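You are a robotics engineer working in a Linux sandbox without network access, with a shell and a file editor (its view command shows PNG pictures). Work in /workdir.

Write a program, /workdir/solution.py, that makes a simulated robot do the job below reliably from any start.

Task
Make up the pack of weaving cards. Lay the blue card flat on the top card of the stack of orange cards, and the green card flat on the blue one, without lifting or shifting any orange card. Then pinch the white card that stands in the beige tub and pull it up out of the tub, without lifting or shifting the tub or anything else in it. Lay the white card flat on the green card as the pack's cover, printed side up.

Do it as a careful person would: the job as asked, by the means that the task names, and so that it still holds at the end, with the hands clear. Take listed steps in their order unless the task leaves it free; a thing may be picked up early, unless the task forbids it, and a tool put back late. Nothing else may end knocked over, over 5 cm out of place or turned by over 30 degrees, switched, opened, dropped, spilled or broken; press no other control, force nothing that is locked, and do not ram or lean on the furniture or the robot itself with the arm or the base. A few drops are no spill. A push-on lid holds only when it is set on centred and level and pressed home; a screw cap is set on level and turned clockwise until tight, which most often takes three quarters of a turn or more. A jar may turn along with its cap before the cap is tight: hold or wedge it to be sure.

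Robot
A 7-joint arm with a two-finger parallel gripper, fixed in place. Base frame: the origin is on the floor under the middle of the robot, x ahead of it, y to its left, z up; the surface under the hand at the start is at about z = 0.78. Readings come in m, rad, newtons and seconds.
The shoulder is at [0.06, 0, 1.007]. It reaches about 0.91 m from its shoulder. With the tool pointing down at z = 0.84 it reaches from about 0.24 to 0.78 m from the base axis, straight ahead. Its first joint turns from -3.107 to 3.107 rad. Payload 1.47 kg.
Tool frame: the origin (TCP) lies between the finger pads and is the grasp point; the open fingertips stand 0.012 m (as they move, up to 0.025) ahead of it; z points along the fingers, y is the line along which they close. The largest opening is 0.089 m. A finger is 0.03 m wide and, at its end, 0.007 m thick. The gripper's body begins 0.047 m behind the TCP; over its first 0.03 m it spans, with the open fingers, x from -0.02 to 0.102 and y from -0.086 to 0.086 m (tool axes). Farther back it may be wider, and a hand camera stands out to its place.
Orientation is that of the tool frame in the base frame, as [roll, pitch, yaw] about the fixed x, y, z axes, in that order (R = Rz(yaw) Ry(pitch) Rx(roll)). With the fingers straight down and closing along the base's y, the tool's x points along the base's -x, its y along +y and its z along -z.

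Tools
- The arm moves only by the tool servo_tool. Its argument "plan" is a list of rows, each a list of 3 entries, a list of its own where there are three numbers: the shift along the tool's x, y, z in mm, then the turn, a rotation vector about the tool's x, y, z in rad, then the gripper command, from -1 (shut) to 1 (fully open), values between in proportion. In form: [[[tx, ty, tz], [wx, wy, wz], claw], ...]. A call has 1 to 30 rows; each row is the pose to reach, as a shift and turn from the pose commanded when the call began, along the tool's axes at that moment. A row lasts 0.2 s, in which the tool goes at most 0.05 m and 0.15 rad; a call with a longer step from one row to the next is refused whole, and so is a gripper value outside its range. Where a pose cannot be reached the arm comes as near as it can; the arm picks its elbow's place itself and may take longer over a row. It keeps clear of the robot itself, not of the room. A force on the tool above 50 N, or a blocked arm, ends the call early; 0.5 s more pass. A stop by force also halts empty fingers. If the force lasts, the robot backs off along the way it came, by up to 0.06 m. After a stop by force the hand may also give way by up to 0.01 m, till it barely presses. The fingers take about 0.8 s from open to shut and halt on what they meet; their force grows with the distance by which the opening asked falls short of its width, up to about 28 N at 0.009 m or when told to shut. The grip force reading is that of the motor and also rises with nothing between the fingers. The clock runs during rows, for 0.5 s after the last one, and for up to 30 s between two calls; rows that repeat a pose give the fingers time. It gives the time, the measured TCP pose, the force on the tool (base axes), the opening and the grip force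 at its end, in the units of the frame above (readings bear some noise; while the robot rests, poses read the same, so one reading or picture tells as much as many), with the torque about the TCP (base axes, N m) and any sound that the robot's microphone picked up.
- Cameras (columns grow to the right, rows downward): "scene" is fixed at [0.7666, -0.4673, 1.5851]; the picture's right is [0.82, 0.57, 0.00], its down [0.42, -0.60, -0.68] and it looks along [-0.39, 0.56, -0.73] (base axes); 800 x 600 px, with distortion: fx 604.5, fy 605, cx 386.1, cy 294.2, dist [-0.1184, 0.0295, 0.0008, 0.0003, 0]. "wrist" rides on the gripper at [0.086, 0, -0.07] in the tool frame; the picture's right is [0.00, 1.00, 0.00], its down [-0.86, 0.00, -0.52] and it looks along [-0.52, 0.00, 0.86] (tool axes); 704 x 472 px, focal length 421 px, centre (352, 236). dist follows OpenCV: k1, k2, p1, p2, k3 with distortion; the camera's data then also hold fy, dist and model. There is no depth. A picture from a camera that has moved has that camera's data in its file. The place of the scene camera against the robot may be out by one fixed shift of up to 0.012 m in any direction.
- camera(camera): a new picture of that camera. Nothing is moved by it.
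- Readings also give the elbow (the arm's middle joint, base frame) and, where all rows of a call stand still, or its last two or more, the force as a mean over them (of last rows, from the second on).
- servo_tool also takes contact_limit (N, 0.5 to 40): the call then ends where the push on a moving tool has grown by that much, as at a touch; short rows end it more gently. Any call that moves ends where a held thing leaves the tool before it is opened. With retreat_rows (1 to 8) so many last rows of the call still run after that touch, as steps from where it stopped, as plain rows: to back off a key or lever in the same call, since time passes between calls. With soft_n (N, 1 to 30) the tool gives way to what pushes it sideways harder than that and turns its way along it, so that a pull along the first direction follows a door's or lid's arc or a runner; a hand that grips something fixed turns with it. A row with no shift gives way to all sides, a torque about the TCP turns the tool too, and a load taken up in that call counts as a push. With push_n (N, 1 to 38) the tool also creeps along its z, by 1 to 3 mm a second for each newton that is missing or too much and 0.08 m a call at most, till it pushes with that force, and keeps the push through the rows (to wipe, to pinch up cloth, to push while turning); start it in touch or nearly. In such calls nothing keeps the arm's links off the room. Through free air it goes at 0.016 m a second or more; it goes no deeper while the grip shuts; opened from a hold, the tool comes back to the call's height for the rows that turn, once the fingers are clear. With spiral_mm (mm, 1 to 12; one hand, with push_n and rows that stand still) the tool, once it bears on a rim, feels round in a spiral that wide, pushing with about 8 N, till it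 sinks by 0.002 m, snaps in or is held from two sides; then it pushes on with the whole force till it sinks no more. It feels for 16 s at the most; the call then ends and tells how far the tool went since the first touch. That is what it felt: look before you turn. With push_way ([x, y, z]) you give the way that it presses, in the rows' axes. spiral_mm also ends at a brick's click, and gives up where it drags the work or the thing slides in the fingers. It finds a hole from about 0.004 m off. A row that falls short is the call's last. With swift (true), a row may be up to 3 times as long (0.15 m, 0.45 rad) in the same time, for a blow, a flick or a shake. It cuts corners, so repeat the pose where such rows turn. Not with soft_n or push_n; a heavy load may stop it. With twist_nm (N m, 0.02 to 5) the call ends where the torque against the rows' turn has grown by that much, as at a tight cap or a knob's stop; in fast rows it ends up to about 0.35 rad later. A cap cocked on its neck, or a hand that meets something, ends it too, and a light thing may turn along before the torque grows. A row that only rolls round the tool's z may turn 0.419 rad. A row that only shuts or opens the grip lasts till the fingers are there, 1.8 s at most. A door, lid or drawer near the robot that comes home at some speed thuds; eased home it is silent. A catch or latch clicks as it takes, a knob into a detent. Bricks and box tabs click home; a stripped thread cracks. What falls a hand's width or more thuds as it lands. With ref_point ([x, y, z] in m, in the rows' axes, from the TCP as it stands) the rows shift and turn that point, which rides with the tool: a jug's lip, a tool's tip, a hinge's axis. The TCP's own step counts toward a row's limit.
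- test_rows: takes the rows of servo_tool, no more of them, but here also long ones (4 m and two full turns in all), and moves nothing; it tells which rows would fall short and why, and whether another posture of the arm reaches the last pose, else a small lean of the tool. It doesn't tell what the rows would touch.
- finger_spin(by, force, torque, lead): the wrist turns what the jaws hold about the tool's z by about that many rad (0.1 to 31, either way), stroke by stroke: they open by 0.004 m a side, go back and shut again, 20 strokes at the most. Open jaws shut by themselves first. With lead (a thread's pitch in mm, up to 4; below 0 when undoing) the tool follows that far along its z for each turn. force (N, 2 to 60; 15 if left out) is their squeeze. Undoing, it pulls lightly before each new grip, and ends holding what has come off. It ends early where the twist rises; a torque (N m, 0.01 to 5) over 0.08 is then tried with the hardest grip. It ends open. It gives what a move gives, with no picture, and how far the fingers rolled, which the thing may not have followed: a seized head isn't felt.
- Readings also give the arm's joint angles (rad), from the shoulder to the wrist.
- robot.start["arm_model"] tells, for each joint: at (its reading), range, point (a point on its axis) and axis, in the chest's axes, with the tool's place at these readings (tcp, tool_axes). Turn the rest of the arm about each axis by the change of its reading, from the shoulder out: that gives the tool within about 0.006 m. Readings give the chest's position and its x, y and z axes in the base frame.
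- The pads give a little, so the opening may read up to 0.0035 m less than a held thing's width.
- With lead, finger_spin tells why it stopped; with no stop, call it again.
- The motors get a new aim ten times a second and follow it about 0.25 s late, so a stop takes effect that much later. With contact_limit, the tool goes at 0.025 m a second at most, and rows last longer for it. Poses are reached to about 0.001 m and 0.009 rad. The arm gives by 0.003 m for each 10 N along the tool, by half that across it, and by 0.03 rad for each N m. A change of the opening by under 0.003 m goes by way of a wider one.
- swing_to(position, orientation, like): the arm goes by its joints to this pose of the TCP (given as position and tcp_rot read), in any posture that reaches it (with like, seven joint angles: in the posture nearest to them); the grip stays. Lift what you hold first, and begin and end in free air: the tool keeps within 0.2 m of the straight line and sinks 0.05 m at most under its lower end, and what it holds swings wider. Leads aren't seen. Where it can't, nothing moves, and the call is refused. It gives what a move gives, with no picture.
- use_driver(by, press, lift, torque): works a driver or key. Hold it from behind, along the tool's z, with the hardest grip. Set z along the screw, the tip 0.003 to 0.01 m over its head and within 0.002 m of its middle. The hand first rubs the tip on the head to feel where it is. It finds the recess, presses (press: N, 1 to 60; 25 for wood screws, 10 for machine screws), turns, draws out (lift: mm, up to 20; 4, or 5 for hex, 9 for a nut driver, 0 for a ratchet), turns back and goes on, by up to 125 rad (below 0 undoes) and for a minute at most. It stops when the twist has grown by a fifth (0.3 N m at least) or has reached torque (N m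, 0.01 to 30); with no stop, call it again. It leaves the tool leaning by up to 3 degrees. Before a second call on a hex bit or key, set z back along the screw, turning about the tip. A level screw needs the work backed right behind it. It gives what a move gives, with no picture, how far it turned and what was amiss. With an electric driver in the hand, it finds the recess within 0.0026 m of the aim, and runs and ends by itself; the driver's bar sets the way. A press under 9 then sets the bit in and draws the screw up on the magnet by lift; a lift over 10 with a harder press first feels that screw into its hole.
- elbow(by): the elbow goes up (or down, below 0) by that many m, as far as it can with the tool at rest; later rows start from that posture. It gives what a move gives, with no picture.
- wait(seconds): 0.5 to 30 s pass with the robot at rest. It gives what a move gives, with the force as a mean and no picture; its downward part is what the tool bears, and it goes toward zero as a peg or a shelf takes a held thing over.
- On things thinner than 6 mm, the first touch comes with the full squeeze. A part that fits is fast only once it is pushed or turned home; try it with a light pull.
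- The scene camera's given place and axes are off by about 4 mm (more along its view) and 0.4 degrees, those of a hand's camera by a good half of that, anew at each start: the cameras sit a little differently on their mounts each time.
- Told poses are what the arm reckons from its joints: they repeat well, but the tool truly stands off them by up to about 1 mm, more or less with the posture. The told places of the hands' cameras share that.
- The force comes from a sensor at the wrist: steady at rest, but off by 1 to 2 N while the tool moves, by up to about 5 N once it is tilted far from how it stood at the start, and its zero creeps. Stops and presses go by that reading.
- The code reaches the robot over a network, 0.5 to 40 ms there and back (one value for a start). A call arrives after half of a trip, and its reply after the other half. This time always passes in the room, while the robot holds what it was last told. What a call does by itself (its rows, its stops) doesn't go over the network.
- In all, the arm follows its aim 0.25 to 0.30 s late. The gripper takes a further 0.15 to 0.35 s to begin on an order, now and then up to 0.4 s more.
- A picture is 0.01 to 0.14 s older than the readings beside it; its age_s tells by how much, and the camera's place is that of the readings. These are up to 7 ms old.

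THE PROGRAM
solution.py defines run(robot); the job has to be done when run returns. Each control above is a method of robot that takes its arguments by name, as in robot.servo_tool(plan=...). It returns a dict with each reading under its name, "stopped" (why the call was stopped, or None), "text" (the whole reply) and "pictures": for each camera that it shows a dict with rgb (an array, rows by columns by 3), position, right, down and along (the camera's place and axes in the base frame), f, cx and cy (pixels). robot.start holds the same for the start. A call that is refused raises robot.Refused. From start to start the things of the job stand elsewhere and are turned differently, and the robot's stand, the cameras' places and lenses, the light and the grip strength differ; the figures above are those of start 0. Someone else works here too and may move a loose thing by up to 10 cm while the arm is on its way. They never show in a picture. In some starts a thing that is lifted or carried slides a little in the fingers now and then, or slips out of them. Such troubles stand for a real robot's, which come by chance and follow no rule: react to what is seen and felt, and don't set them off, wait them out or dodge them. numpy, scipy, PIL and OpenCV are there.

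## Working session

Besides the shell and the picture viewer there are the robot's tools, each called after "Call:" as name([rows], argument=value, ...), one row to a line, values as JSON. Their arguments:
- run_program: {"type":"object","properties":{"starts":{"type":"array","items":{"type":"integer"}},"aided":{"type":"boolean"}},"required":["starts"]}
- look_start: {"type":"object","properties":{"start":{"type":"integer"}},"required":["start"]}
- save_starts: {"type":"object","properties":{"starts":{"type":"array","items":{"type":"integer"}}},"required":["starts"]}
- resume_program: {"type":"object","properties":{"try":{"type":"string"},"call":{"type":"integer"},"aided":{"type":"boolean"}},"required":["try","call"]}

Start 0 reads:
time_s: 0.0
position: [0.3811, -0.1437, 1.0653]
tcp_rot: [3.142, 0.0, 3.14]
contact_force: [0.0, 0.0, 0.0]
wrist_torque: [0.0, 0.0, 0.0]
grip_width: 0.0887
finger_force: 0.1
joint angles: [-1.649, -0.785, 0.834, 2.138, 0.552, 1.592, 2.168]
elbow: [0.113, 0.179, 1.2392]
chest position: [-0.0, 0.0001, 1.0071]
chest axes: [[1.0, -0.0002, 0.0], [0.0002, 1.0, 0.0], [0.0, 0.0, 1.0]]
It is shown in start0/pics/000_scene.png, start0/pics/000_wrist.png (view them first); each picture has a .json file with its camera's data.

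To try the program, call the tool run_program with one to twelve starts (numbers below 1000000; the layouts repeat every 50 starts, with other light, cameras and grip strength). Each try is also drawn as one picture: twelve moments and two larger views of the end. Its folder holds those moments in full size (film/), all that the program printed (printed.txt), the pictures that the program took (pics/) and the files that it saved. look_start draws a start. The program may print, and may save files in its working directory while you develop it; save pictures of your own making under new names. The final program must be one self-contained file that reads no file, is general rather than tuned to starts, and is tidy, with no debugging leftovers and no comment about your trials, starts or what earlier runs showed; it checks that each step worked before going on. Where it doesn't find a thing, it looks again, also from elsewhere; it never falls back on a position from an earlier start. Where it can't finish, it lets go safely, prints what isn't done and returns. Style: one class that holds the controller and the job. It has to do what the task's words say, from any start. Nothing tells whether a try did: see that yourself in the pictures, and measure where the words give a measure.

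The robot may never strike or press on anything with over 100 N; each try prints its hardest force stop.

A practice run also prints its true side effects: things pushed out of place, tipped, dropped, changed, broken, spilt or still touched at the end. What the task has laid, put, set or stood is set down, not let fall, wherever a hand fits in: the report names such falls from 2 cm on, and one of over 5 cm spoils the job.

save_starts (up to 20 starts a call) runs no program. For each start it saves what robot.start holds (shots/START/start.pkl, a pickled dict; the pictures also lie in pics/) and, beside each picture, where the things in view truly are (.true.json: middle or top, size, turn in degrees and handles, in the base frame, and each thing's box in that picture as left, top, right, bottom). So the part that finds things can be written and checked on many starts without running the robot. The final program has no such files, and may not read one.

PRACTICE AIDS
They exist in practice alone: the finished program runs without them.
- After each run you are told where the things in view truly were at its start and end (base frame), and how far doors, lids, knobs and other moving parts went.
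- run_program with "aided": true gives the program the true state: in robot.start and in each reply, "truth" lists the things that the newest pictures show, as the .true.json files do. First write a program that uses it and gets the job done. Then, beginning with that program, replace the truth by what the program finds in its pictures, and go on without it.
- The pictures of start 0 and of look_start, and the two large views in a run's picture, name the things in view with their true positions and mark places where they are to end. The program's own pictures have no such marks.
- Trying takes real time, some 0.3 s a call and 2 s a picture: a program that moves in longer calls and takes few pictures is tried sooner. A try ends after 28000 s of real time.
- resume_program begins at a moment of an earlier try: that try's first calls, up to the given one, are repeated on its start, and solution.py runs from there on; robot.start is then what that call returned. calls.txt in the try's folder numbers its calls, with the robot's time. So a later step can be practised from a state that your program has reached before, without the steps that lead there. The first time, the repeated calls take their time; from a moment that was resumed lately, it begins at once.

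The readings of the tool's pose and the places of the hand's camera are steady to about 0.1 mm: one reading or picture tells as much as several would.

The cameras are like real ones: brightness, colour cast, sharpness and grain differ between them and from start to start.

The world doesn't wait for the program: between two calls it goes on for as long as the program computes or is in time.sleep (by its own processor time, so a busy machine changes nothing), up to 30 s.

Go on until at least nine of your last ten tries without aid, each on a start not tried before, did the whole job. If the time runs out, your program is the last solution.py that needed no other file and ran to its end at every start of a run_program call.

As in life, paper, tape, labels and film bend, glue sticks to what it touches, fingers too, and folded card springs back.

```bash
cd /workdir; ls -laR . | head -50; cat start0/pics/*.json; nproc; free -g; python3 -c "import cv2, scipy, numpy; print(cv2.__version__, scipy.__version__, numpy.__version__)"; pip list 2>/dev/null
```

```text
.:
total 16
drwxr-xr-x  4 agent agent 4096 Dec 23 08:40 .
drwxr-xr-x 22 root  root  4096 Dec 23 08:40 ..
drwxr-xr-x  2 agent agent 4096 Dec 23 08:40 pics
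drwxr-xr-x  3 agent agent 4096 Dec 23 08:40 start0

./pics:
total 8
drwxr-xr-x 2 agent agent 4096 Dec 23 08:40 .
drwxr-xr-x 4 agent agent 4096 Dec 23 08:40 ..

./start0:
total 12
drwxr-xr-x 3 agent agent 4096 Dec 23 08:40 .
drwxr-xr-x 4 agent agent 4096 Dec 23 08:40 ..
drwxr-xr-x 2 agent agent 4096 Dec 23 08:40 pics

./start0/pics:
total 1456
drwxr-xr-x 2 agent agent   4096 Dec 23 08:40 .
drwxr-xr-x 3 agent agent   4096 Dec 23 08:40 ..
-rw-r--r-- 1 agent agent    276 Jan  1  1970 000_scene.json
-rw-r--r-- 1 agent agent 796999 Jan  1  1970 000_scene.png
-rw-r--r-- 1 agent agent    195 Jan  1  1970 000_wrist.json
-rw-r--r-- 1 agent agent 674713 Jan  1  1970 000_wrist.png
{"position": [0.7666, -0.4673, 1.5851], "right": [0.8242, 0.5664, 0.0], "down": [0.4153, -0.6044, -0.6799], "along": [-0.3851, 0.5604, -0.7333], "f": 604.5, "cx": 386.1, "cy": 294.2, "fy": 605.0, "dist": [-0.1184, 0.0295, 0.0008, 0.0003, 0], "model": "radial", "age_s": 0.116}{"position": [0.2957, -0.1439, 1.1364], "right": [0.001, 1.0, -0.002], "down": [0.8563, 0.0001, 0.5166], "along": [0.5166, -0.0022, -0.8563], "f": 420.9, "cx": 352.0, "cy": 236.0, "age_s": 0.044}2
               total        used        free      shared  buff/cache   available
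Mem:               3           0           3           0           0           3
Swap:              0           0           0
4.12.0 1.16.1 2.3.5
```

View /workdir/start0/pics/000_scene.png

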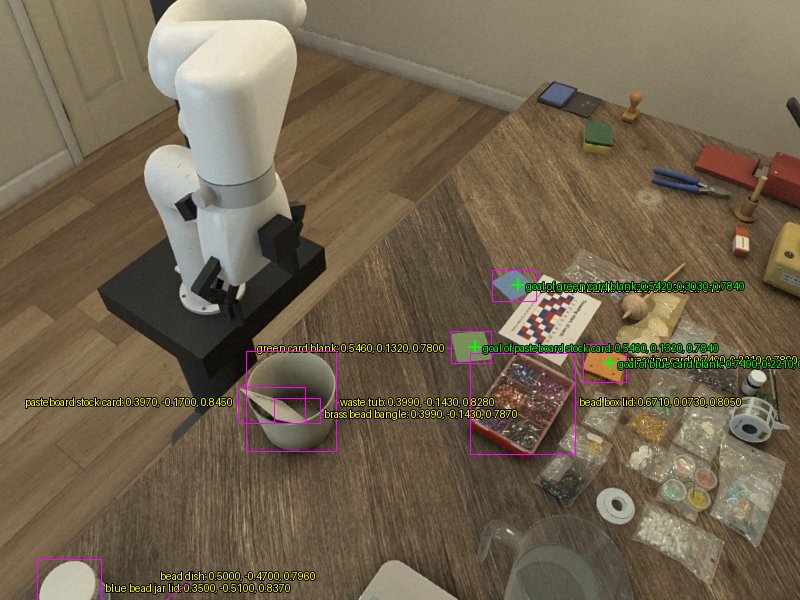

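View /workdir/start0/pics/000_wrist.png

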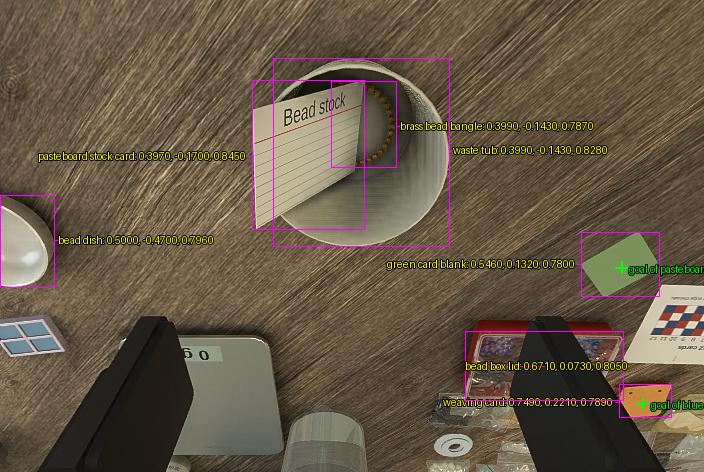

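Call:
save_starts(starts=[0,1,2,3,4,5,6,7,8,9,10,11,12,13,14,15,16,17,18,19])

```text
shots/0: start.pkl, pics/000_scene.true.json, pics/000_wrist.true.json
shots/1: start.pkl, pics/000_scene.true.json, pics/000_wrist.true.json
shots/2: start.pkl, pics/000_scene.true.json, pics/000_wrist.true.json
shots/3: start.pkl, pics/000_scene.true.json, pics/000_wrist.true.json
shots/4: start.pkl, pics/000_scene.true.json, pics/000_wrist.true.json
shots/5: start.pkl, pics/000_scene.true.json, pics/000_wrist.true.json
shots/6: start.pkl, pics/000_scene.true.json, pics/000_wrist.true.json
shots/7: start.pkl, pics/000_scene.true.json, pics/000_wrist.true.json
shots/8: start.pkl, pics/000_scene.true.json, pics/000_wrist.true.json
shots/9: start.pkl, pics/000_scene.true.json, pics/000_wrist.true.json
shots/10: start.pkl, pics/000_scene.true.json, pics/000_wrist.true.json
shots/11: start.pkl, pics/000_scene.true.json, pics/000_wrist.true.json
shots/12: start.pkl, pics/000_scene.true.json, pics/000_wrist.true.json
shots/13: start.pkl, pics/000_scene.true.json, pics/000_wrist.true.json
shots/14: start.pkl, pics/000_scene.true.json, pics/000_wrist.true.json
shots/15: start.pkl, pics/000_scene.true.json, pics/000_wrist.true.json
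shots/16: start.pkl, pics/000_scene.true.json, pics/000_wrist.true.json
shots/17: start.pkl, pics/000_scene.true.json, pics/000_wrist.true.json
shots/18: start.pkl, pics/000_scene.true.json, pics/000_wrist.true.json
shots/19: start.pkl, pics/000_scene.true.json, pics/000_wrist.true.json
```

```bash
cd /workdir; ls shots/0 shots/0/pics; cat shots/0/pics/000_scene.true.json; echo; cat shots/0/pics/000_wrist.true.json; python3 -c "
import pickle
d=pickle.load(open('shots/0/start.pkl','rb'))
for k,v in d.items():
    if k=='pictures':
        for c,p in v.items(): print(c,{a:(b.shape if a=='rgb' else b) for a,b in p.items()})
    else: print(k,v)
"
```

```text
shots/0:
pics
start.pkl

shots/0/pics:
000_scene.json
000_scene.png
000_scene.true.json
000_wrist.json
000_wrist.png
000_wrist.true.json
{"time_s": 0.0, "things": [{"name": "blue card blank", "centre": [0.542, 0.303, 0.781], "size": [0.058, 0.061, 0.001], "yaw": 158.0, "tilt": 0, "foot_top_z": [0.78, 0.781], "box": [492, 270, 536, 301]}, {"name": "weaving card", "centre": [0.749, 0.221, 0.789], "size": [0.058, 0.061, 0.001], "yaw": -83.0, "tilt": 0, "foot_top_z": [0.789, 0.79], "box": [583, 344, 626, 382]}, {"name": "green card blank", "centre": [0.546, 0.132, 0.78], "size": [0.058, 0.061, 0.001], "yaw": 41.0, "tilt": 0, "foot_top_z": [0.78, 0.781], "box": [451, 331, 491, 363]}, {"name": "pasteboard stock card", "centre": [0.397, -0.17, 0.845], "size": [0.127, 0.076, 0.001], "yaw": 85.0, "tilt": 60, "foot_top_z": [0.79, 0.9], "box": [239, 387, 305, 423]}, {"name": "waste tub", "centre": [0.399, -0.143, 0.828], "size": [0.124, 0.121, 0.095], "yaw": -5.0, "tilt": 0, "foot_top_z": [0.78, 0.875], "box": [246, 351, 336, 451]}, {"name": "brass bead bangle", "centre": [0.399, -0.143, 0.787], "size": [0.072, 0.072, 0.006], "yaw":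 -5.0, "tilt": 0, "foot_top_z": [0.784, 0.79], "box": [274, 398, 320, 423]}, {"name": "blue bead jar lid", "centre": [0.35, -0.51, 0.837], "size": [0.068, 0.068, 0.012], "yaw": -90.0, "tilt": 0, "foot_top_z": [0.831, 0.843], "box": [37, 559, 101, 615]}, {"name": "bead dish", "centre": [0.5, -0.47, 0.796], "size": [0.096, 0.094, 0.033], "yaw": -90.0, "tilt": 0, "foot_top_z": [0.78, 0.813], "box": [160, 604, 218, 620]}, {"name": "bead box lid", "centre": [0.671, 0.073, 0.805], "handles": [[0.672, 0.147, 0.803]], "moves": "turns", "axis": [1.0, -0.02, 0.0], "pivot": [0.669, -0.008, 0.805], "now": -0.0, "shut_open": [0.0, 170.0], "box": [470, 353, 575, 454]}]}
{"time_s": 0.0, "things": [{"name": "blue card blank", "centre": [0.542, 0.303, 0.781], "size": [0.058, 0.061, 0.001], "yaw": 158.0, "tilt": 0, "foot_top_z": [0.78, 0.781]}, {"name": "weaving card", "centre": [0.749, 0.221, 0.789], "size": [0.058, 0.061, 0.001], "yaw": -83.0, "tilt": 0, "foot_top_z": [0.789, 0.79], "box": [619, 384, 671, 417]}, {"name": "green card blank", "centre": [0.546, 0.132, 0.78], "size": [0.058, 0.061, 0.001], "yaw": 41.0, "tilt": 0, "foot_top_z": [0.78, 0.781], "box": [581, 232, 659, 296]}, {"name": "pasteboard stock card", "centre": [0.397, -0.17, 0.845], "size": [0.127, 0.076, 0.001], "yaw": 85.0, "tilt": 60, "foot_top_z": [0.79, 0.9], "box": [252, 80, 364, 229]}, {"name": "waste tub", "centre": [0.399, -0.143, 0.828], "size": [0.124, 0.121, 0.095], "yaw": -5.0, "tilt": 0, "foot_top_z": [0.78, 0.875], "box": [273, 58, 449, 246]}, {"name": "brass bead bangle", "centre": [0.399, -0.143, 0.787], "size": [0.072, 0.072, 0.006], "yaw": -5.0, "tilt": 0, "foot_top_z": [0.784, 0.79], "box": [331, 81, 396, 167]}, {"name": "blue bead jar lid", "centre": [0.35, -0.51, 0.837], "size": [0.068, 0.068, 0.012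], "yaw": -90.0, "tilt": 0, "foot_top_z": [0.831, 0.843]}, {"name": "bead dish", "centre": [0.5, -0.47, 0.796], "size": [0.096, 0.094, 0.033], "yaw": -90.0, "tilt": 0, "foot_top_z": [0.78, 0.813], "box": [0, 195, 54, 287]}, {"name": "bead box lid", "centre": [0.671, 0.073, 0.805], "handles": [[0.672, 0.147, 0.803]], "moves": "turns", "axis": [1.0, -0.02, 0.0], "pivot": [0.669, -0.008, 0.805], "now": -0.0, "shut_open": [0.0, 170.0], "box": [465, 331, 623, 400]}]}stopped None
text time_s: 0.0
position: [0.3811, -0.1437, 1.0653]
tcp_rot: [3.142, 0.0, 3.14]
contact_force: [0.0, 0.0, 0.0]
wrist_torque: [0.0, 0.0, 0.0]
grip_width: 0.0887
finger_force: 0.1
joint angles: [-1.649, -0.785, 0.834, 2.138, 0.552, 1.592, 2.168]
elbow: [0.113, 0.179, 1.2392]
chest position: [-0.0, 0.0001, 1.0071]
chest axes: [[1.0, -0.0002, 0.0], [0.0002, 1.0, 0.0], [0.0, 0.0, 1.0]]
time_s 0.0
position [0.3811, -0.1437, 1.0653]
tcp_rot [3.142, 0.0, 3.14]
contact_force [0.0, 0.0, 0.0]
wrist_torque [0.0, 0.0, 0.0]
grip_width 0.0887
finger_force 0.1
joint angles [-1.649, -0.785, 0.834, 2.138, 0.552, 1.592, 2.168]
elbow [0.113, 0.179, 1.2392]
chest position [-0.0, 0.0001, 1.0071]
chest axes [[1.0, -0.0002, 0.0], [0.0002, 1.0, 0.0], [0.0, 0.0, 1.0]]
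scene {'position': array([ 0.7666, -0.4673,  1.5851]), 'right': array([0.8242, 0.5664, 0.    ]), 'down': array([ 0.4153, -0.6044, -0.6799]), 'along': array([-0.3851,  0.5604, -0.7333]), 'f': 604.5, 'cx': 386.1, 'cy': 294.2, 'fy': 605.0, 'dist': array([-0.1184,  0.0295,  0.0008,  0.0003,  0.    ]), 'model': 'radial', 'age_s': 0.116, 'rgb': (600, 800, 3)}
wrist {'position': array([ 0.2957, -0.1439,  1.1364]), 'right': array([ 0.001,  1.   , -0.002]), 'down': array([8.563e-01, 1.000e-04, 5.166e-01]), 'along': array([ 0.5166, -0.0022, -0.8563]), 'f': 420.9, 'cx': 352.0, 'cy': 236.0, 'age_s': 0.044, 'rgb': (472, 704, 3)}
arm_model {'at': [-1.64864, -0.78505, 0.83409, 2.13803, 0.55152, 1.59122, 2.1684], 'range': [[-3.05433, 3.05433], [-2.02458, 2.05949], [-3.05433, 3.05433], [-0.05236, 3.15905], [-3.05433, 3.05433], [-1.65806, 3.10669], [-3.05433, 3.05433]], 'point': [[0.06, 0.0, 0.0], [0.06, 0.0, 0.0], [0.0761, 0.2065, 0.2073], [0.1129, 0.1786, 0.2322], [0.3382, -0.0807, 0.3052], [0.3382, -0.0807, 0.3052], [0.381, -0.1435, 0.2082]], 'axis': [[0.0, 0.0, 1.0], [0.997, -0.0778, 0.0], [0.055, 0.7047, 0.7074], [0.7106, 0.4701, -0.5235], [0.562, -0.8269, 0.0204], [0.8271, 0.5621, 0.0004], [0.0003, 0.0002, -1.0]], 'slides': [False, False, False, False, False, False, False], 'tcp': [0.381, -0.1435, 0.0584], 'tool_axes': [[-1.0, 0.0007, -0.0003], [0.0007, 1.0, 0.0002], [0.0003, 0.0002, -1.0]]}
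```

Call:
save_starts(starts=[20,21,22,23,24,25,26,27,28,29,30,31,32,33,34,35,36,37,38,39])

```text
shots/20: start.pkl, pics/000_scene.true.json, pics/000_wrist.true.json
shots/21: start.pkl, pics/000_scene.true.json, pics/000_wrist.true.json
shots/22: start.pkl, pics/000_scene.true.json, pics/000_wrist.true.json
shots/23: start.pkl, pics/000_scene.true.json, pics/000_wrist.true.json
shots/24: start.pkl, pics/000_scene.true.json, pics/000_wrist.true.json
shots/25: start.pkl, pics/000_scene.true.json, pics/000_wrist.true.json
shots/26: start.pkl, pics/000_scene.true.json, pics/000_wrist.true.json
shots/27: start.pkl, pics/000_scene.true.json, pics/000_wrist.true.json
shots/28: start.pkl, pics/000_scene.true.json, pics/000_wrist.true.json
shots/29: start.pkl, pics/000_scene.true.json, pics/000_wrist.true.json
shots/30: start.pkl, pics/000_scene.true.json, pics/000_wrist.true.json
shots/31: start.pkl, pics/000_scene.true.json, pics/000_wrist.true.json
shots/32: start.pkl, pics/000_scene.true.json, pics/000_wrist.true.json
shots/33: start.pkl, pics/000_scene.true.json, pics/000_wrist.true.json
shots/34: start.pkl, pics/000_scene.true.json, pics/000_wrist.true.json
shots/35: start.pkl, pics/000_scene.true.json, pics/000_wrist.true.json
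shots/36: start.pkl, pics/000_scene.true.json, pics/000_wrist.true.json
shots/37: start.pkl, pics/000_scene.true.json, pics/000_wrist.true.json
shots/38: start.pkl, pics/000_scene.true.json, pics/000_wrist.true.json
shots/39: start.pkl, pics/000_scene.true.json, pics/000_wrist.true.json
```

```bash
cd /workdir; mkdir -p dev; cat > dev/table.py <<'E'
import json,pickle,sys,os
for s in range(50):
    if not os.path.exists(f'shots/{s}'): continue
    t={}
    for c in ('scene','wrist'):
        for x in json.load(open(f'shots/{s}/pics/000_{c}.true.json'))['things']:
            t.setdefault(x['name'],x)
    d=pickle.load(open(f'shots/{s}/start.pkl','rb'))
    print(s,'tcp',d['position'],d['tcp_rot'],'cam',d['pictures']['scene']['position'],d['pictures']['scene']['along'], 'chest',d['chest position'])
    for n,x in t.items():
        if any(k in n for k in('card','tub','bangle')) : print('    ',n,x['centre'],x.get('size'),x.get('yaw'),x.get('tilt'),x.get('foot_top_z'))
    print('     other:',[n for n in t if not any(k in n for k in('card','tub','bangle'))])
E
python3 dev/table.py | head -150
```

```text
0 tcp [0.3811, -0.1437, 1.0653] [3.142, 0.0, 3.14] cam [ 0.7666 -0.4673  1.5851] [-0.3851  0.5604 -0.7333] chest [-0.0, 0.0001, 1.0071]
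     blue card blank [0.542, 0.303, 0.781] [0.058, 0.061, 0.001] 158.0 0 [0.78, 0.781]
     weaving card [0.749, 0.221, 0.789] [0.058, 0.061, 0.001] -83.0 0 [0.789, 0.79]
     green card blank [0.546, 0.132, 0.78] [0.058, 0.061, 0.001] 41.0 0 [0.78, 0.781]
     pasteboard stock card [0.397, -0.17, 0.845] [0.127, 0.076, 0.001] 85.0 60 [0.79, 0.9]
     waste tub [0.399, -0.143, 0.828] [0.124, 0.121, 0.095] -5.0 0 [0.78, 0.875]
     brass bead bangle [0.399, -0.143, 0.787] [0.072, 0.072, 0.006] -5.0 0 [0.784, 0.79]
     other: ['blue bead jar lid', 'bead dish', 'bead box lid']
1 tcp [0.4096, 0.2944, 1.0803] [3.142, 0.0, -3.141] cam [ 0.9264 -0.2498  1.4751] [-0.5329  0.5158 -0.6707] chest [-0.0001, 0.0001, 1.007]
     blue card blank [0.392, 0.12, 0.78] [0.058, 0.061, 0.001] -155.0 0 [0.78, 0.781]
     weaving card [0.749, 0.271, 0.789] [0.058, 0.061, 0.001] -83.0 0 [0.789, 0.79]
     green card blank [0.299, 0.2, 0.78] [0.058, 0.061, 0.001] -175.0 0 [0.78, 0.781]
     pasteboard stock card [0.476, 0.259, 0.845] [0.127, 0.076, 0.001] -167.0 60 [0.79, 0.9]
     waste tub [0.45, 0.253, 0.828] [0.124, 0.121, 0.095] 103.0 0 [0.78, 0.875]
     brass bead bangle [0.45, 0.253, 0.787] [0.072, 0.072, 0.006] 103.0 0 [0.784, 0.79]
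     other: ['threading chart', 'bead box lid', 'red bead box', 'lace bobbin bag']
2 tcp [0.3616, 0.2893, 1.1179] [3.14, 0.002, -3.142] cam [ 0.8083 -0.8173  1.6836] [-0.2644  0.7405 -0.6178] chest [-0.0001, -0.0001, 1.007]
     blue card blank [0.495, 0.203, 0.78] [0.058, 0.061, 0.001] -42.0 0 [0.78, 0.781]
     weaving card [0.799, 0.221, 0.789] [0.058, 0.061, 0.001] -83.0 0 [0.789, 0.79]
     green card blank [0.566, 0.032, 0.78] [0.058, 0.061, 0.001] 104.0 0 [0.78, 0.781]
     pasteboard stock card [0.504, -0.138, 0.845] [0.127, 0.076, 0.001] 139.0 60 [0.79, 0.9]
     waste tub [0.484, -0.12, 0.828] [0.124, 0.121, 0.095] 49.0 0 [0.78, 0.875]
     other: []
3 tcp [0.3872, 0.0608, 1.0724] [3.141, 0.0, -3.141] cam [ 0.7069 -0.6871  1.6882] [-0.2589  0.731  -0.6314] chest [-0.0002, 0.0, 1.0071]
     blue card blank [0.436, 0.4, 0.78] [0.058, 0.061, 0.001] -55.0 0 [0.78, 0.781]
     weaving card [0.699, 0.221, 0.789] [0.058, 0.061, 0.001] -83.0 0 [0.789, 0.79]
     green card blank [0.405, 0.244, 0.78] [0.058, 0.061, 0.001] -114.0 0 [0.78, 0.781]
     pasteboard stock card [0.426, 0.037, 0.845] [0.127, 0.076, 0.001] 62.0 60 [0.79, 0.9]
     waste tub [0.439, 0.061, 0.828] [0.124, 0.121, 0.095] -28.0 0 [0.78, 0.875]
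     brass bead bangle [0.439, 0.061, 0.787] [0.072, 0.072, 0.006] -28.0 0 [0.784, 0.79]
     other: ['bead box lid', 'red bead box', 'threading chart']
4 tcp [0.3763, 0.269, 1.1073] [-3.142, 0.0, 3.142] cam [-0.1071  0.5399  1.3852] [ 0.6992 -0.4399 -0.5636] chest [-0.0, 0.0, 1.0071]
     blue card blank [0.532, 0.298, 0.78] [0.058, 0.061, 0.001] -158.0 0 [0.78, 0.781]
     weaving card [0.799, 0.271, 0.789] [0.058, 0.061, 0.001] -83.0 0 [0.789, 0.79]
     green card blank [0.38, 0.298, 0.78] [0.058, 0.061, 0.001] 88.0 0 [0.78, 0.781]
     pasteboard stock card [0.588, 0.101, 0.845] [0.127, 0.076, 0.001] -144.0 60 [0.79, 0.9]
     waste tub [0.566, 0.085, 0.828] [0.124, 0.121, 0.095] 126.0 0 [0.78, 0.875]
     brass bead bangle [0.566, 0.085, 0.787] [0.072, 0.072, 0.006] 126.0 0 [0.784, 0.79]
     other: []
5 tcp [0.1304, 0.3622, 1.0457] [3.141, 0.0, 3.141] cam [ 0.2741 -0.3064  1.7205] [ 0.1467  0.5127 -0.846 ] chest [-0.0001, -0.0001, 1.007]
     blue card blank [0.433, 0.568, 0.78] [0.058, 0.061, 0.001] -9.0 0 [0.78, 0.781]
     weaving card [0.749, 0.271, 0.789] [0.058, 0.061, 0.001] -83.0 0 [0.789, 0.79]
     green card blank [0.482, 0.219, 0.78] [0.058, 0.061, 0.001] -142.0 0 [0.78, 0.781]
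     pasteboard stock card [0.345, -0.035, 0.845] [0.127, 0.076, 0.001] 1.0 60 [0.79, 0.9]
     waste tub [0.372, -0.034, 0.828] [0.124, 0.121, 0.095] -89.0 0 [0.78, 0.875]
     other: []
6 tcp [0.4567, 0.075, 1.0114] [3.141, 0.0, -3.141] cam [0.0247 0.752  1.3669] [ 0.5387 -0.6077 -0.5834] chest [-0.0001, -0.0001, 1.007]
     blue card blank [0.405, 0.448, 0.78] [0.058, 0.061, 0.001] 145.0 0 [0.78, 0.781]
     weaving card [0.799, 0.321, 0.789] [0.058, 0.061, 0.001] -83.0 0 [0.789, 0.79]
     green card blank [0.488, 0.435, 0.78] [0.058, 0.061, 0.001] -113.0 0 [0.78, 0.781]
     pasteboard stock card [0.524, 0.172, 0.845] [0.127, 0.076, 0.001] -43.0 60 [0.79, 0.9]
     waste tub [0.543, 0.154, 0.828] [0.124, 0.121, 0.095] -133.0 0 [0.78, 0.875]
     brass bead bangle [0.543, 0.154, 0.787] [0.072, 0.072, 0.006] -133.0 0 [0.784, 0.79]
     other: ['bead box lid', 'red bead box', 'black bead bag', 'threading chart']
7 tcp [0.4216, 0.1899, 1.1106] [-3.142, 0.002, -3.141] cam [ 0.8514 -0.4907  1.4994] [-0.4455  0.6164 -0.6493] chest [-0.0, 0.0001, 1.0071]
     blue card blank [0.386, 0.365, 0.78] [0.058, 0.061, 0.001] 49.0 0 [0.78, 0.781]
     weaving card [0.799, 0.221, 0.789] [0.058, 0.061, 0.001] -83.0 0 [0.789, 0.79]
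     green card blank [0.507, 0.255, 0.78] [0.058, 0.061, 0.001] -4.0 0 [0.78, 0.781]
     pasteboard stock card [0.46, -0.173, 0.845] [0.127, 0.076, 0.001] 156.0 60 [0.79, 0.9]
     waste tub [0.436, -0.162, 0.828] [0.124, 0.121, 0.095] 66.0 0 [0.78, 0.875]
     other: ['threading chart', 'bead box lid']
8 tcp [0.451, 0.103, 1.0427] [-3.142, -0.002, -3.142] cam [ 0.9525 -0.1193  1.616 ] [-0.5439  0.2382 -0.8046] chest [-0.0, 0.0, 1.0071]
     blue card blank [0.402, 0.369, 0.78] [0.058, 0.061, 0.001] -162.0 0 [0.78, 0.781]
     weaving card [0.749, 0.221, 0.789] [0.058, 0.061, 0.001] -83.0 0 [0.789, 0.79]
     green card blank [0.306, -0.036, 0.78] [0.058, 0.061, 0.001] 120.0 0 [0.78, 0.781]
     pasteboard stock card [0.471, 0.11, 0.845] [0.127, 0.076, 0.001] 142.0 60 [0.79, 0.9]
     waste tub [0.45, 0.126, 0.828] [0.124, 0.121, 0.095] 52.0 0 [0.78, 0.875]
     brass bead bangle [0.45, 0.126, 0.787] [0.072, 0.072, 0.006] 52.0 0 [0.784, 0.79]
     other: ['bead box lid', 'red bead box', 'threading chart']
9 tcp [0.3056, 0.4282, 1.0445] [3.142, 0.0, 3.142] cam [ 1.0706 -0.0928  1.4327] [-0.7204  0.2834 -0.633 ] chest [-0.0, 0.0002, 1.007]
     blue card blank [0.459, 0.485, 0.78] [0.058, 0.061, 0.001] -82.0 0 [0.78, 0.781]
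     weaving card [0.749, 0.321, 0.789] [0.058, 0.061, 0.001] -83.0 0 [0.789, 0.79]
     green card blank [0.318, 0.385, 0.78] [0.058, 0.061, 0.001] -101.0 0 [0.78, 0.781]
     pasteboard stock card [0.508, -0.064, 0.845] [0.127, 0.076, 0.001] -60.0 60 [0.79, 0.9]
     waste tub [0.521, -0.087, 0.828] [0.124, 0.121, 0.095] -150.0 0 [0.78, 0.875]
     other: ['threading chart']
10 tcp [0.3875, 0.068, 1.1018] [3.141, 0.0, 3.14] cam [0.2487 0.7856 1.4883] [ 0.2128 -0.6816 -0.7001] chest [-0.0, -0.0, 1.007]
     blue card blank [0.46, 0.404, 0.78] [0.058, 0.061, 0.001] 179.0 0 [0.78, 0.781]
     weaving card [0.699, 0.271, 0.789] [0.058, 0.061, 0.001] -83.0 0 [0.789, 0.79]
     green card blank [0.372, 0.349, 0.78] [0.058, 0.061, 0.001] 174.0 0 [0.78, 0.781]
     pasteboard stock card [0.397, 0.12, 0.845] [0.127, 0.076, 0.001] 31.0 60 [0.79, 0.9]
     waste tub [0.42, 0.134, 0.828] [0.124, 0.121, 0.095] -59.0 0 [0.78, 0.875]
     brass bead bangle [0.42, 0.134, 0.787] [0.072, 0.072, 0.006] -59.0 0 [0.784, 0.79]
     other: ['bead box lid', 'red bead box']
11 tcp [0.157, 0.3311, 1.0807] [-3.142, 0.0, 3.141] cam [ 0.4656 -0.5005  1.5798] [-0.1219  0.6624 -0.7391] chest [0.0, -0.0002, 1.0072]
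     blue card blank [0.481, 0.286, 0.78] [0.058, 0.061, 0.001] 59.0 0 [0.78, 0.781]
     weaving card [0.699, 0.271, 0.789] [0.058, 0.061, 0.001] -83.0 0 [0.789, 0.79]
     green card blank [0.365, 0.223, 0.78] [0.058, 0.061, 0.001] -66.0 0 [0.78, 0.781]
     pasteboard stock card [0.377, -0.114, 0.845] [0.127, 0.076, 0.001] 59.0 60 [0.79, 0.9]
     waste tub [0.391, -0.091, 0.828] [0.124, 0.121, 0.095] -31.0 0 [0.78, 0.875]
     other: []
12 tcp [0.4612, 0.207, 1.0463] [3.142, 0.0, 3.14] cam [0.0683 0.7955 1.3587] [ 0.4319 -0.7124 -0.5531] chest [-0.0001, -0.0002, 1.0069]
     blue card blank [0.54, 0.389, 0.78] [0.058, 0.061, 0.001] -7.0 0 [0.78, 0.781]
     weaving card [0.749, 0.321, 0.789] [0.058, 0.061, 0.001] -83.0 0 [0.789, 0.79]
     green card blank [0.351, 0.347, 0.78] [0.058, 0.061, 0.001] -127.0 0 [0.78, 0.781]
     pasteboard stock card [0.399, 0.093, 0.845] [0.127, 0.076, 0.001] -28.0 60 [0.79, 0.9]
     waste tub [0.422, 0.08, 0.828] [0.124, 0.121, 0.095] -118.0 0 [0.78, 0.875]
     brass bead bangle [0.422, 0.08, 0.787] [0.072, 0.072, 0.006] -118.0 0 [0.784, 0.79]
     other: ['bead box lid', 'red bead box', 'threading chart']
13 tcp [0.4226, -0.1383, 1.0158] [3.14, -0.002, -3.141] cam [ 0.941  -0.3888  1.3938] [-0.6167  0.5401 -0.5727] chest [0.0001, 0.0, 1.0072]
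     blue card blank [0.449, 0.342, 0.78] [0.058, 0.061, 0.001] -136.0 0 [0.78, 0.781]
     weaving card [0.699, 0.221, 0.789] [0.058, 0.061, 0.001] -83.0 0 [0.789, 0.79]
     green card blank [0.245, 0.031, 0.78] [0.058, 0.061, 0.001] 95.0 0 [0.78, 0.781]
     pasteboard stock card [0.431, -0.144, 0.845] [0.127, 0.076, 0.001] -147.0 60 [0.79, 0.9]
     waste tub [0.409, -0.159, 0.828] [0.124, 0.121, 0.095] 123.0 0 [0.78, 0.875]
     brass bead bangle [0.409, -0.159, 0.787] [0.072, 0.072, 0.006] 123.0 0 [0.784, 0.79]
     other: ['bead box lid', 'red bead box', 'bead scale tare button', 'measuring jug', 'bead scale', 'bead dish', 'black bead bag', 'gold bugle bead bag', 'blue bead jar']
14 tcp [0.2978, 0.3172, 1.0204] [3.142, 0.0, 3.141] cam [0.9154 0.5841 1.4582] [-0.4926 -0.5633 -0.6634] chest [-0.0001, 0.0, 1.007]
     blue card blank [0.412, 0.37, 0.78] [0.058, 0.061, 0.001] 4.0 0 [0.78, 0.781]
     weaving card [0.749, 0.221, 0.789] [0.058, 0.061, 0.001] -83.0 0 [0.789, 0.79]
     green card blank [0.404, -0.053, 0.78] [0.058, 0.061, 0.001] -25.0 0 [0.78, 0.781]
     pasteboard stock card [0.63, -0.107, 0.845] [0.127, 0.076, 0.001] -120.0 60 [0.79, 0.9]
     waste tub [0.617, -0.13, 0.828] [0.124, 0.121, 0.095] 150.0 0 [0.78, 0.875]
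     other: ['threading chart']
15 tcp [0.2107, 0.436, 1.057] [3.141, 0.0, -3.142] cam [ 0.6124 -0.4783  1.4044] [-0.2236  0.7854 -0.5772] chest [-0.0001, -0.0001, 1.0073]
     blue card blank [0.312, 0.277, 0.78] [0.058, 0.061, 0.001] -28.0 0 [0.78, 0.781]
     weaving card [0.749, 0.221, 0.789] [0.058, 0.061, 0.001] -83.0 0 [0.789, 0.79]
     green card blank [0.417, 0.036, 0.78] [0.058, 0.061, 0.001] 110.0 0 [0.78, 0.781]
     pasteboard stock card [0.453, 0.194, 0.845] [0.127, 0.076, 0.001] 91.0 60 [0.79, 0.9]
     waste tub [0.452, 0.221, 0.828] [0.124, 0.121, 0.095] 1.0 0 [0.78, 0.875]
     other: []
16 tcp [0.4539, 0.0886, 1.0451] [-3.14, -0.002, -3.14] cam [0.6808 0.8191 1.6125] [-0.2451 -0.6274 -0.7391] chest [0.0, -0.0001, 1.0069]
     blue card blank [0.401, 0.52, 0.78] [0.058, 0.061, 0.001] -11.0 0 [0.78, 0.781]
     weaving card [0.749, 0.271, 0.789] [0.058, 0.061, 0.001] -83.0 0 [0.789, 0.79]
     green card blank [0.501, 0.411, 0.78] [0.058, 0.061, 0.001] 29.0 0 [0.78, 0.781]
     pasteboard stock card [0.355, 0.12, 0.845] [0.127, 0.076, 0.001] -74.0 60 [0.79, 0.9]
     waste tub [0.363, 0.095, 0.828] [0.124, 0.121, 0.095] -164.0 0 [0.78, 0.875]
     brass bead bangle [0.363, 0.095, 0.787] [0.072, 0.072, 0.006] -164.0 0 [0.784, 0.79]
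     other: ['bead box lid', 'red bead box', 'threading chart', 'black bead bag', 'gold bugle bead bag', 'clear seed bead bag']
17 tcp [0.2095, 0.3461, 1.1119] [-3.142, 0.0, -3.142] cam [ 0.7396 -0.5569  1.3671] [-0.3964  0.7851 -0.4759] chest [0.0001, -0.0, 1.0068]
     blue card blank [0.527, 0.185, 0.78] [0.058, 0.061, 0.001] 131.0 0 [0.78, 0.781]
     weaving card [0.749, 0.221, 0.789] [0.058, 0.061, 0.001] -83.0 0 [0.789, 0.79]
     green card blank [0.315, 0.126, 0.78] [0.058, 0.061, 0.001] -150.0 0 [0.78, 0.781]
     pasteboard stock card [0.356, -0.057, 0.845] [0.127, 0.076, 0.001] -165.0 60 [0.79, 0.9]
     waste tub [0.33, -0.064, 0.828] [0.124, 0.121, 0.095] 105.0 0 [0.78, 0.875]
     other: []
18 tcp [0.2868, 0.4002, 1.055] [3.141, 0.0, 3.141] cam [ 0.9904 -0.4919  1.4439] [-0.6098  0.567  -0.5538] chest [-0.0, 0.0001, 1.007]
     blue card blank [0.461, 0.47, 0.78] [0.058, 0.061, 0.001] 87.0 0 [0.78, 0.781]
     weaving card [0.749, 0.221, 0.789] [0.058, 0.061, 0.001] -83.0 0 [0.789, 0.79]
     green card blank [0.534, 0.156, 0.78] [0.058, 0.061, 0.001] 88.0 0 [0.78, 0.781]
     pasteboard stock card [0.397, -0.199, 0.845] [0.127, 0.076, 0.001] -12.0 60 [0.79, 0.9]
     waste tub [0.423, -0.204, 0.828] [0.124, 0.121, 0.095] -102.0 0 [0.78, 0.875]
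     other: []
19 tcp [0.4134, 0.3382, 1.066] [-3.141, 0.0, -3.141] cam [ 0.6049 -0.3871  1.667 ] [-0.3004  0.5168 -0.8016] chest [-0.0, -0.0001, 1.007]
     blue card blank [0.276, 0.362, 0.78] [0.058, 0.061, 0.001] -29.0 0 [0.78, 0.781]
     weaving card [0.699, 0.221, 0.789] [0.058, 0.061, 0.001] -83.0 0 [0.789, 0.79]
     green card blank [0.356, 0.012, 0.78] [0.058, 0.061, 0.001] -59.0 0 [0.78, 0.781]
     pasteboard stock card [0.302, -0.139, 0.845] [0.127, 0.076, 0.001] 150.0 60 [0.79, 0.9]
     waste tub [0.279, -0.126, 0.828] [0.124, 0.121, 0.095] 60.0 0 [0.78, 0.875]
     other: ['threading chart', 'lace bobbin bag', 'drop spindle', 'bead box lid', 'old shell piece bag']Traceback (most recent call last):
  File "/workdir/dev/table.py", line 11, in <module>
    if any(k in n for k in('card','tub','bangle')) : print('    ',n,x['centre'],x.get('size'),x.get('yaw'),x.get('tilt'),x.get('foot_top_z'))
                                                     ~~~~~^^^^^^^^^^^^^^^^^^^^^^^^^^^^^^^^^^^^^^^^^^^^^^^^^^^^^^^^^^^^^^^^^^^^^^^^^^^^^^^^^^^
BrokenPipeError: [Errno 32] Broken pipe
```

```bash
cd /workdir; cat > dev/mont.py <<'E'
import sys,cv2,numpy as np
def mont(files,out,cols,scale=1.0,labels=None):
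    ims=[cv2.imread(f) if isinstance(f,str) else f for f in files]
    ims=[cv2.resize(i,None,fx=scale,fy=scale,interpolation=cv2.INTER_AREA if scale<1 else cv2.INTER_CUBIC) for i in ims]
    h=max(i.shape[0] for i in ims);w=max(i.shape[1] for i in ims)
    rows=(len(ims)+cols-1)//cols
    M=np.zeros((rows*h,cols*w,3),np.uint8)
    for k,i in enumerate(ims):
        r,c=divmod(k,cols);M[r*h:r*h+i.shape[0],c*w:c*w+i.shape[1]]=i
        if labels: cv2.putText(M,str(labels[k]),(c*w+4,r*h+18),0,0.6,(0,255,255),2)
    cv2.imwrite(out,M)
if __name__=='__main__':
    mont(sys.argv[4:],sys.argv[1],int(sys.argv[2]),float(sys.argv[3]),[f.split('/')[-1][:-4] for f in sys.argv[4:]])
E
python3 -c "
import sys;sys.path.insert(0,'dev')
from mont import mont
for k in range(3):
    r=range(k*6,k*6+6)
    mont([f'shots/{s}/pics/000_scene.png' for s in r],f'dev/m{k}.png',3,0.8,list(r))
r=range(12)
mont([f'shots/{s}/pics/000_wrist.png' for s in r],f'dev/w0.png',4,0.7,list(r))
"
```

```text
(no output)
```

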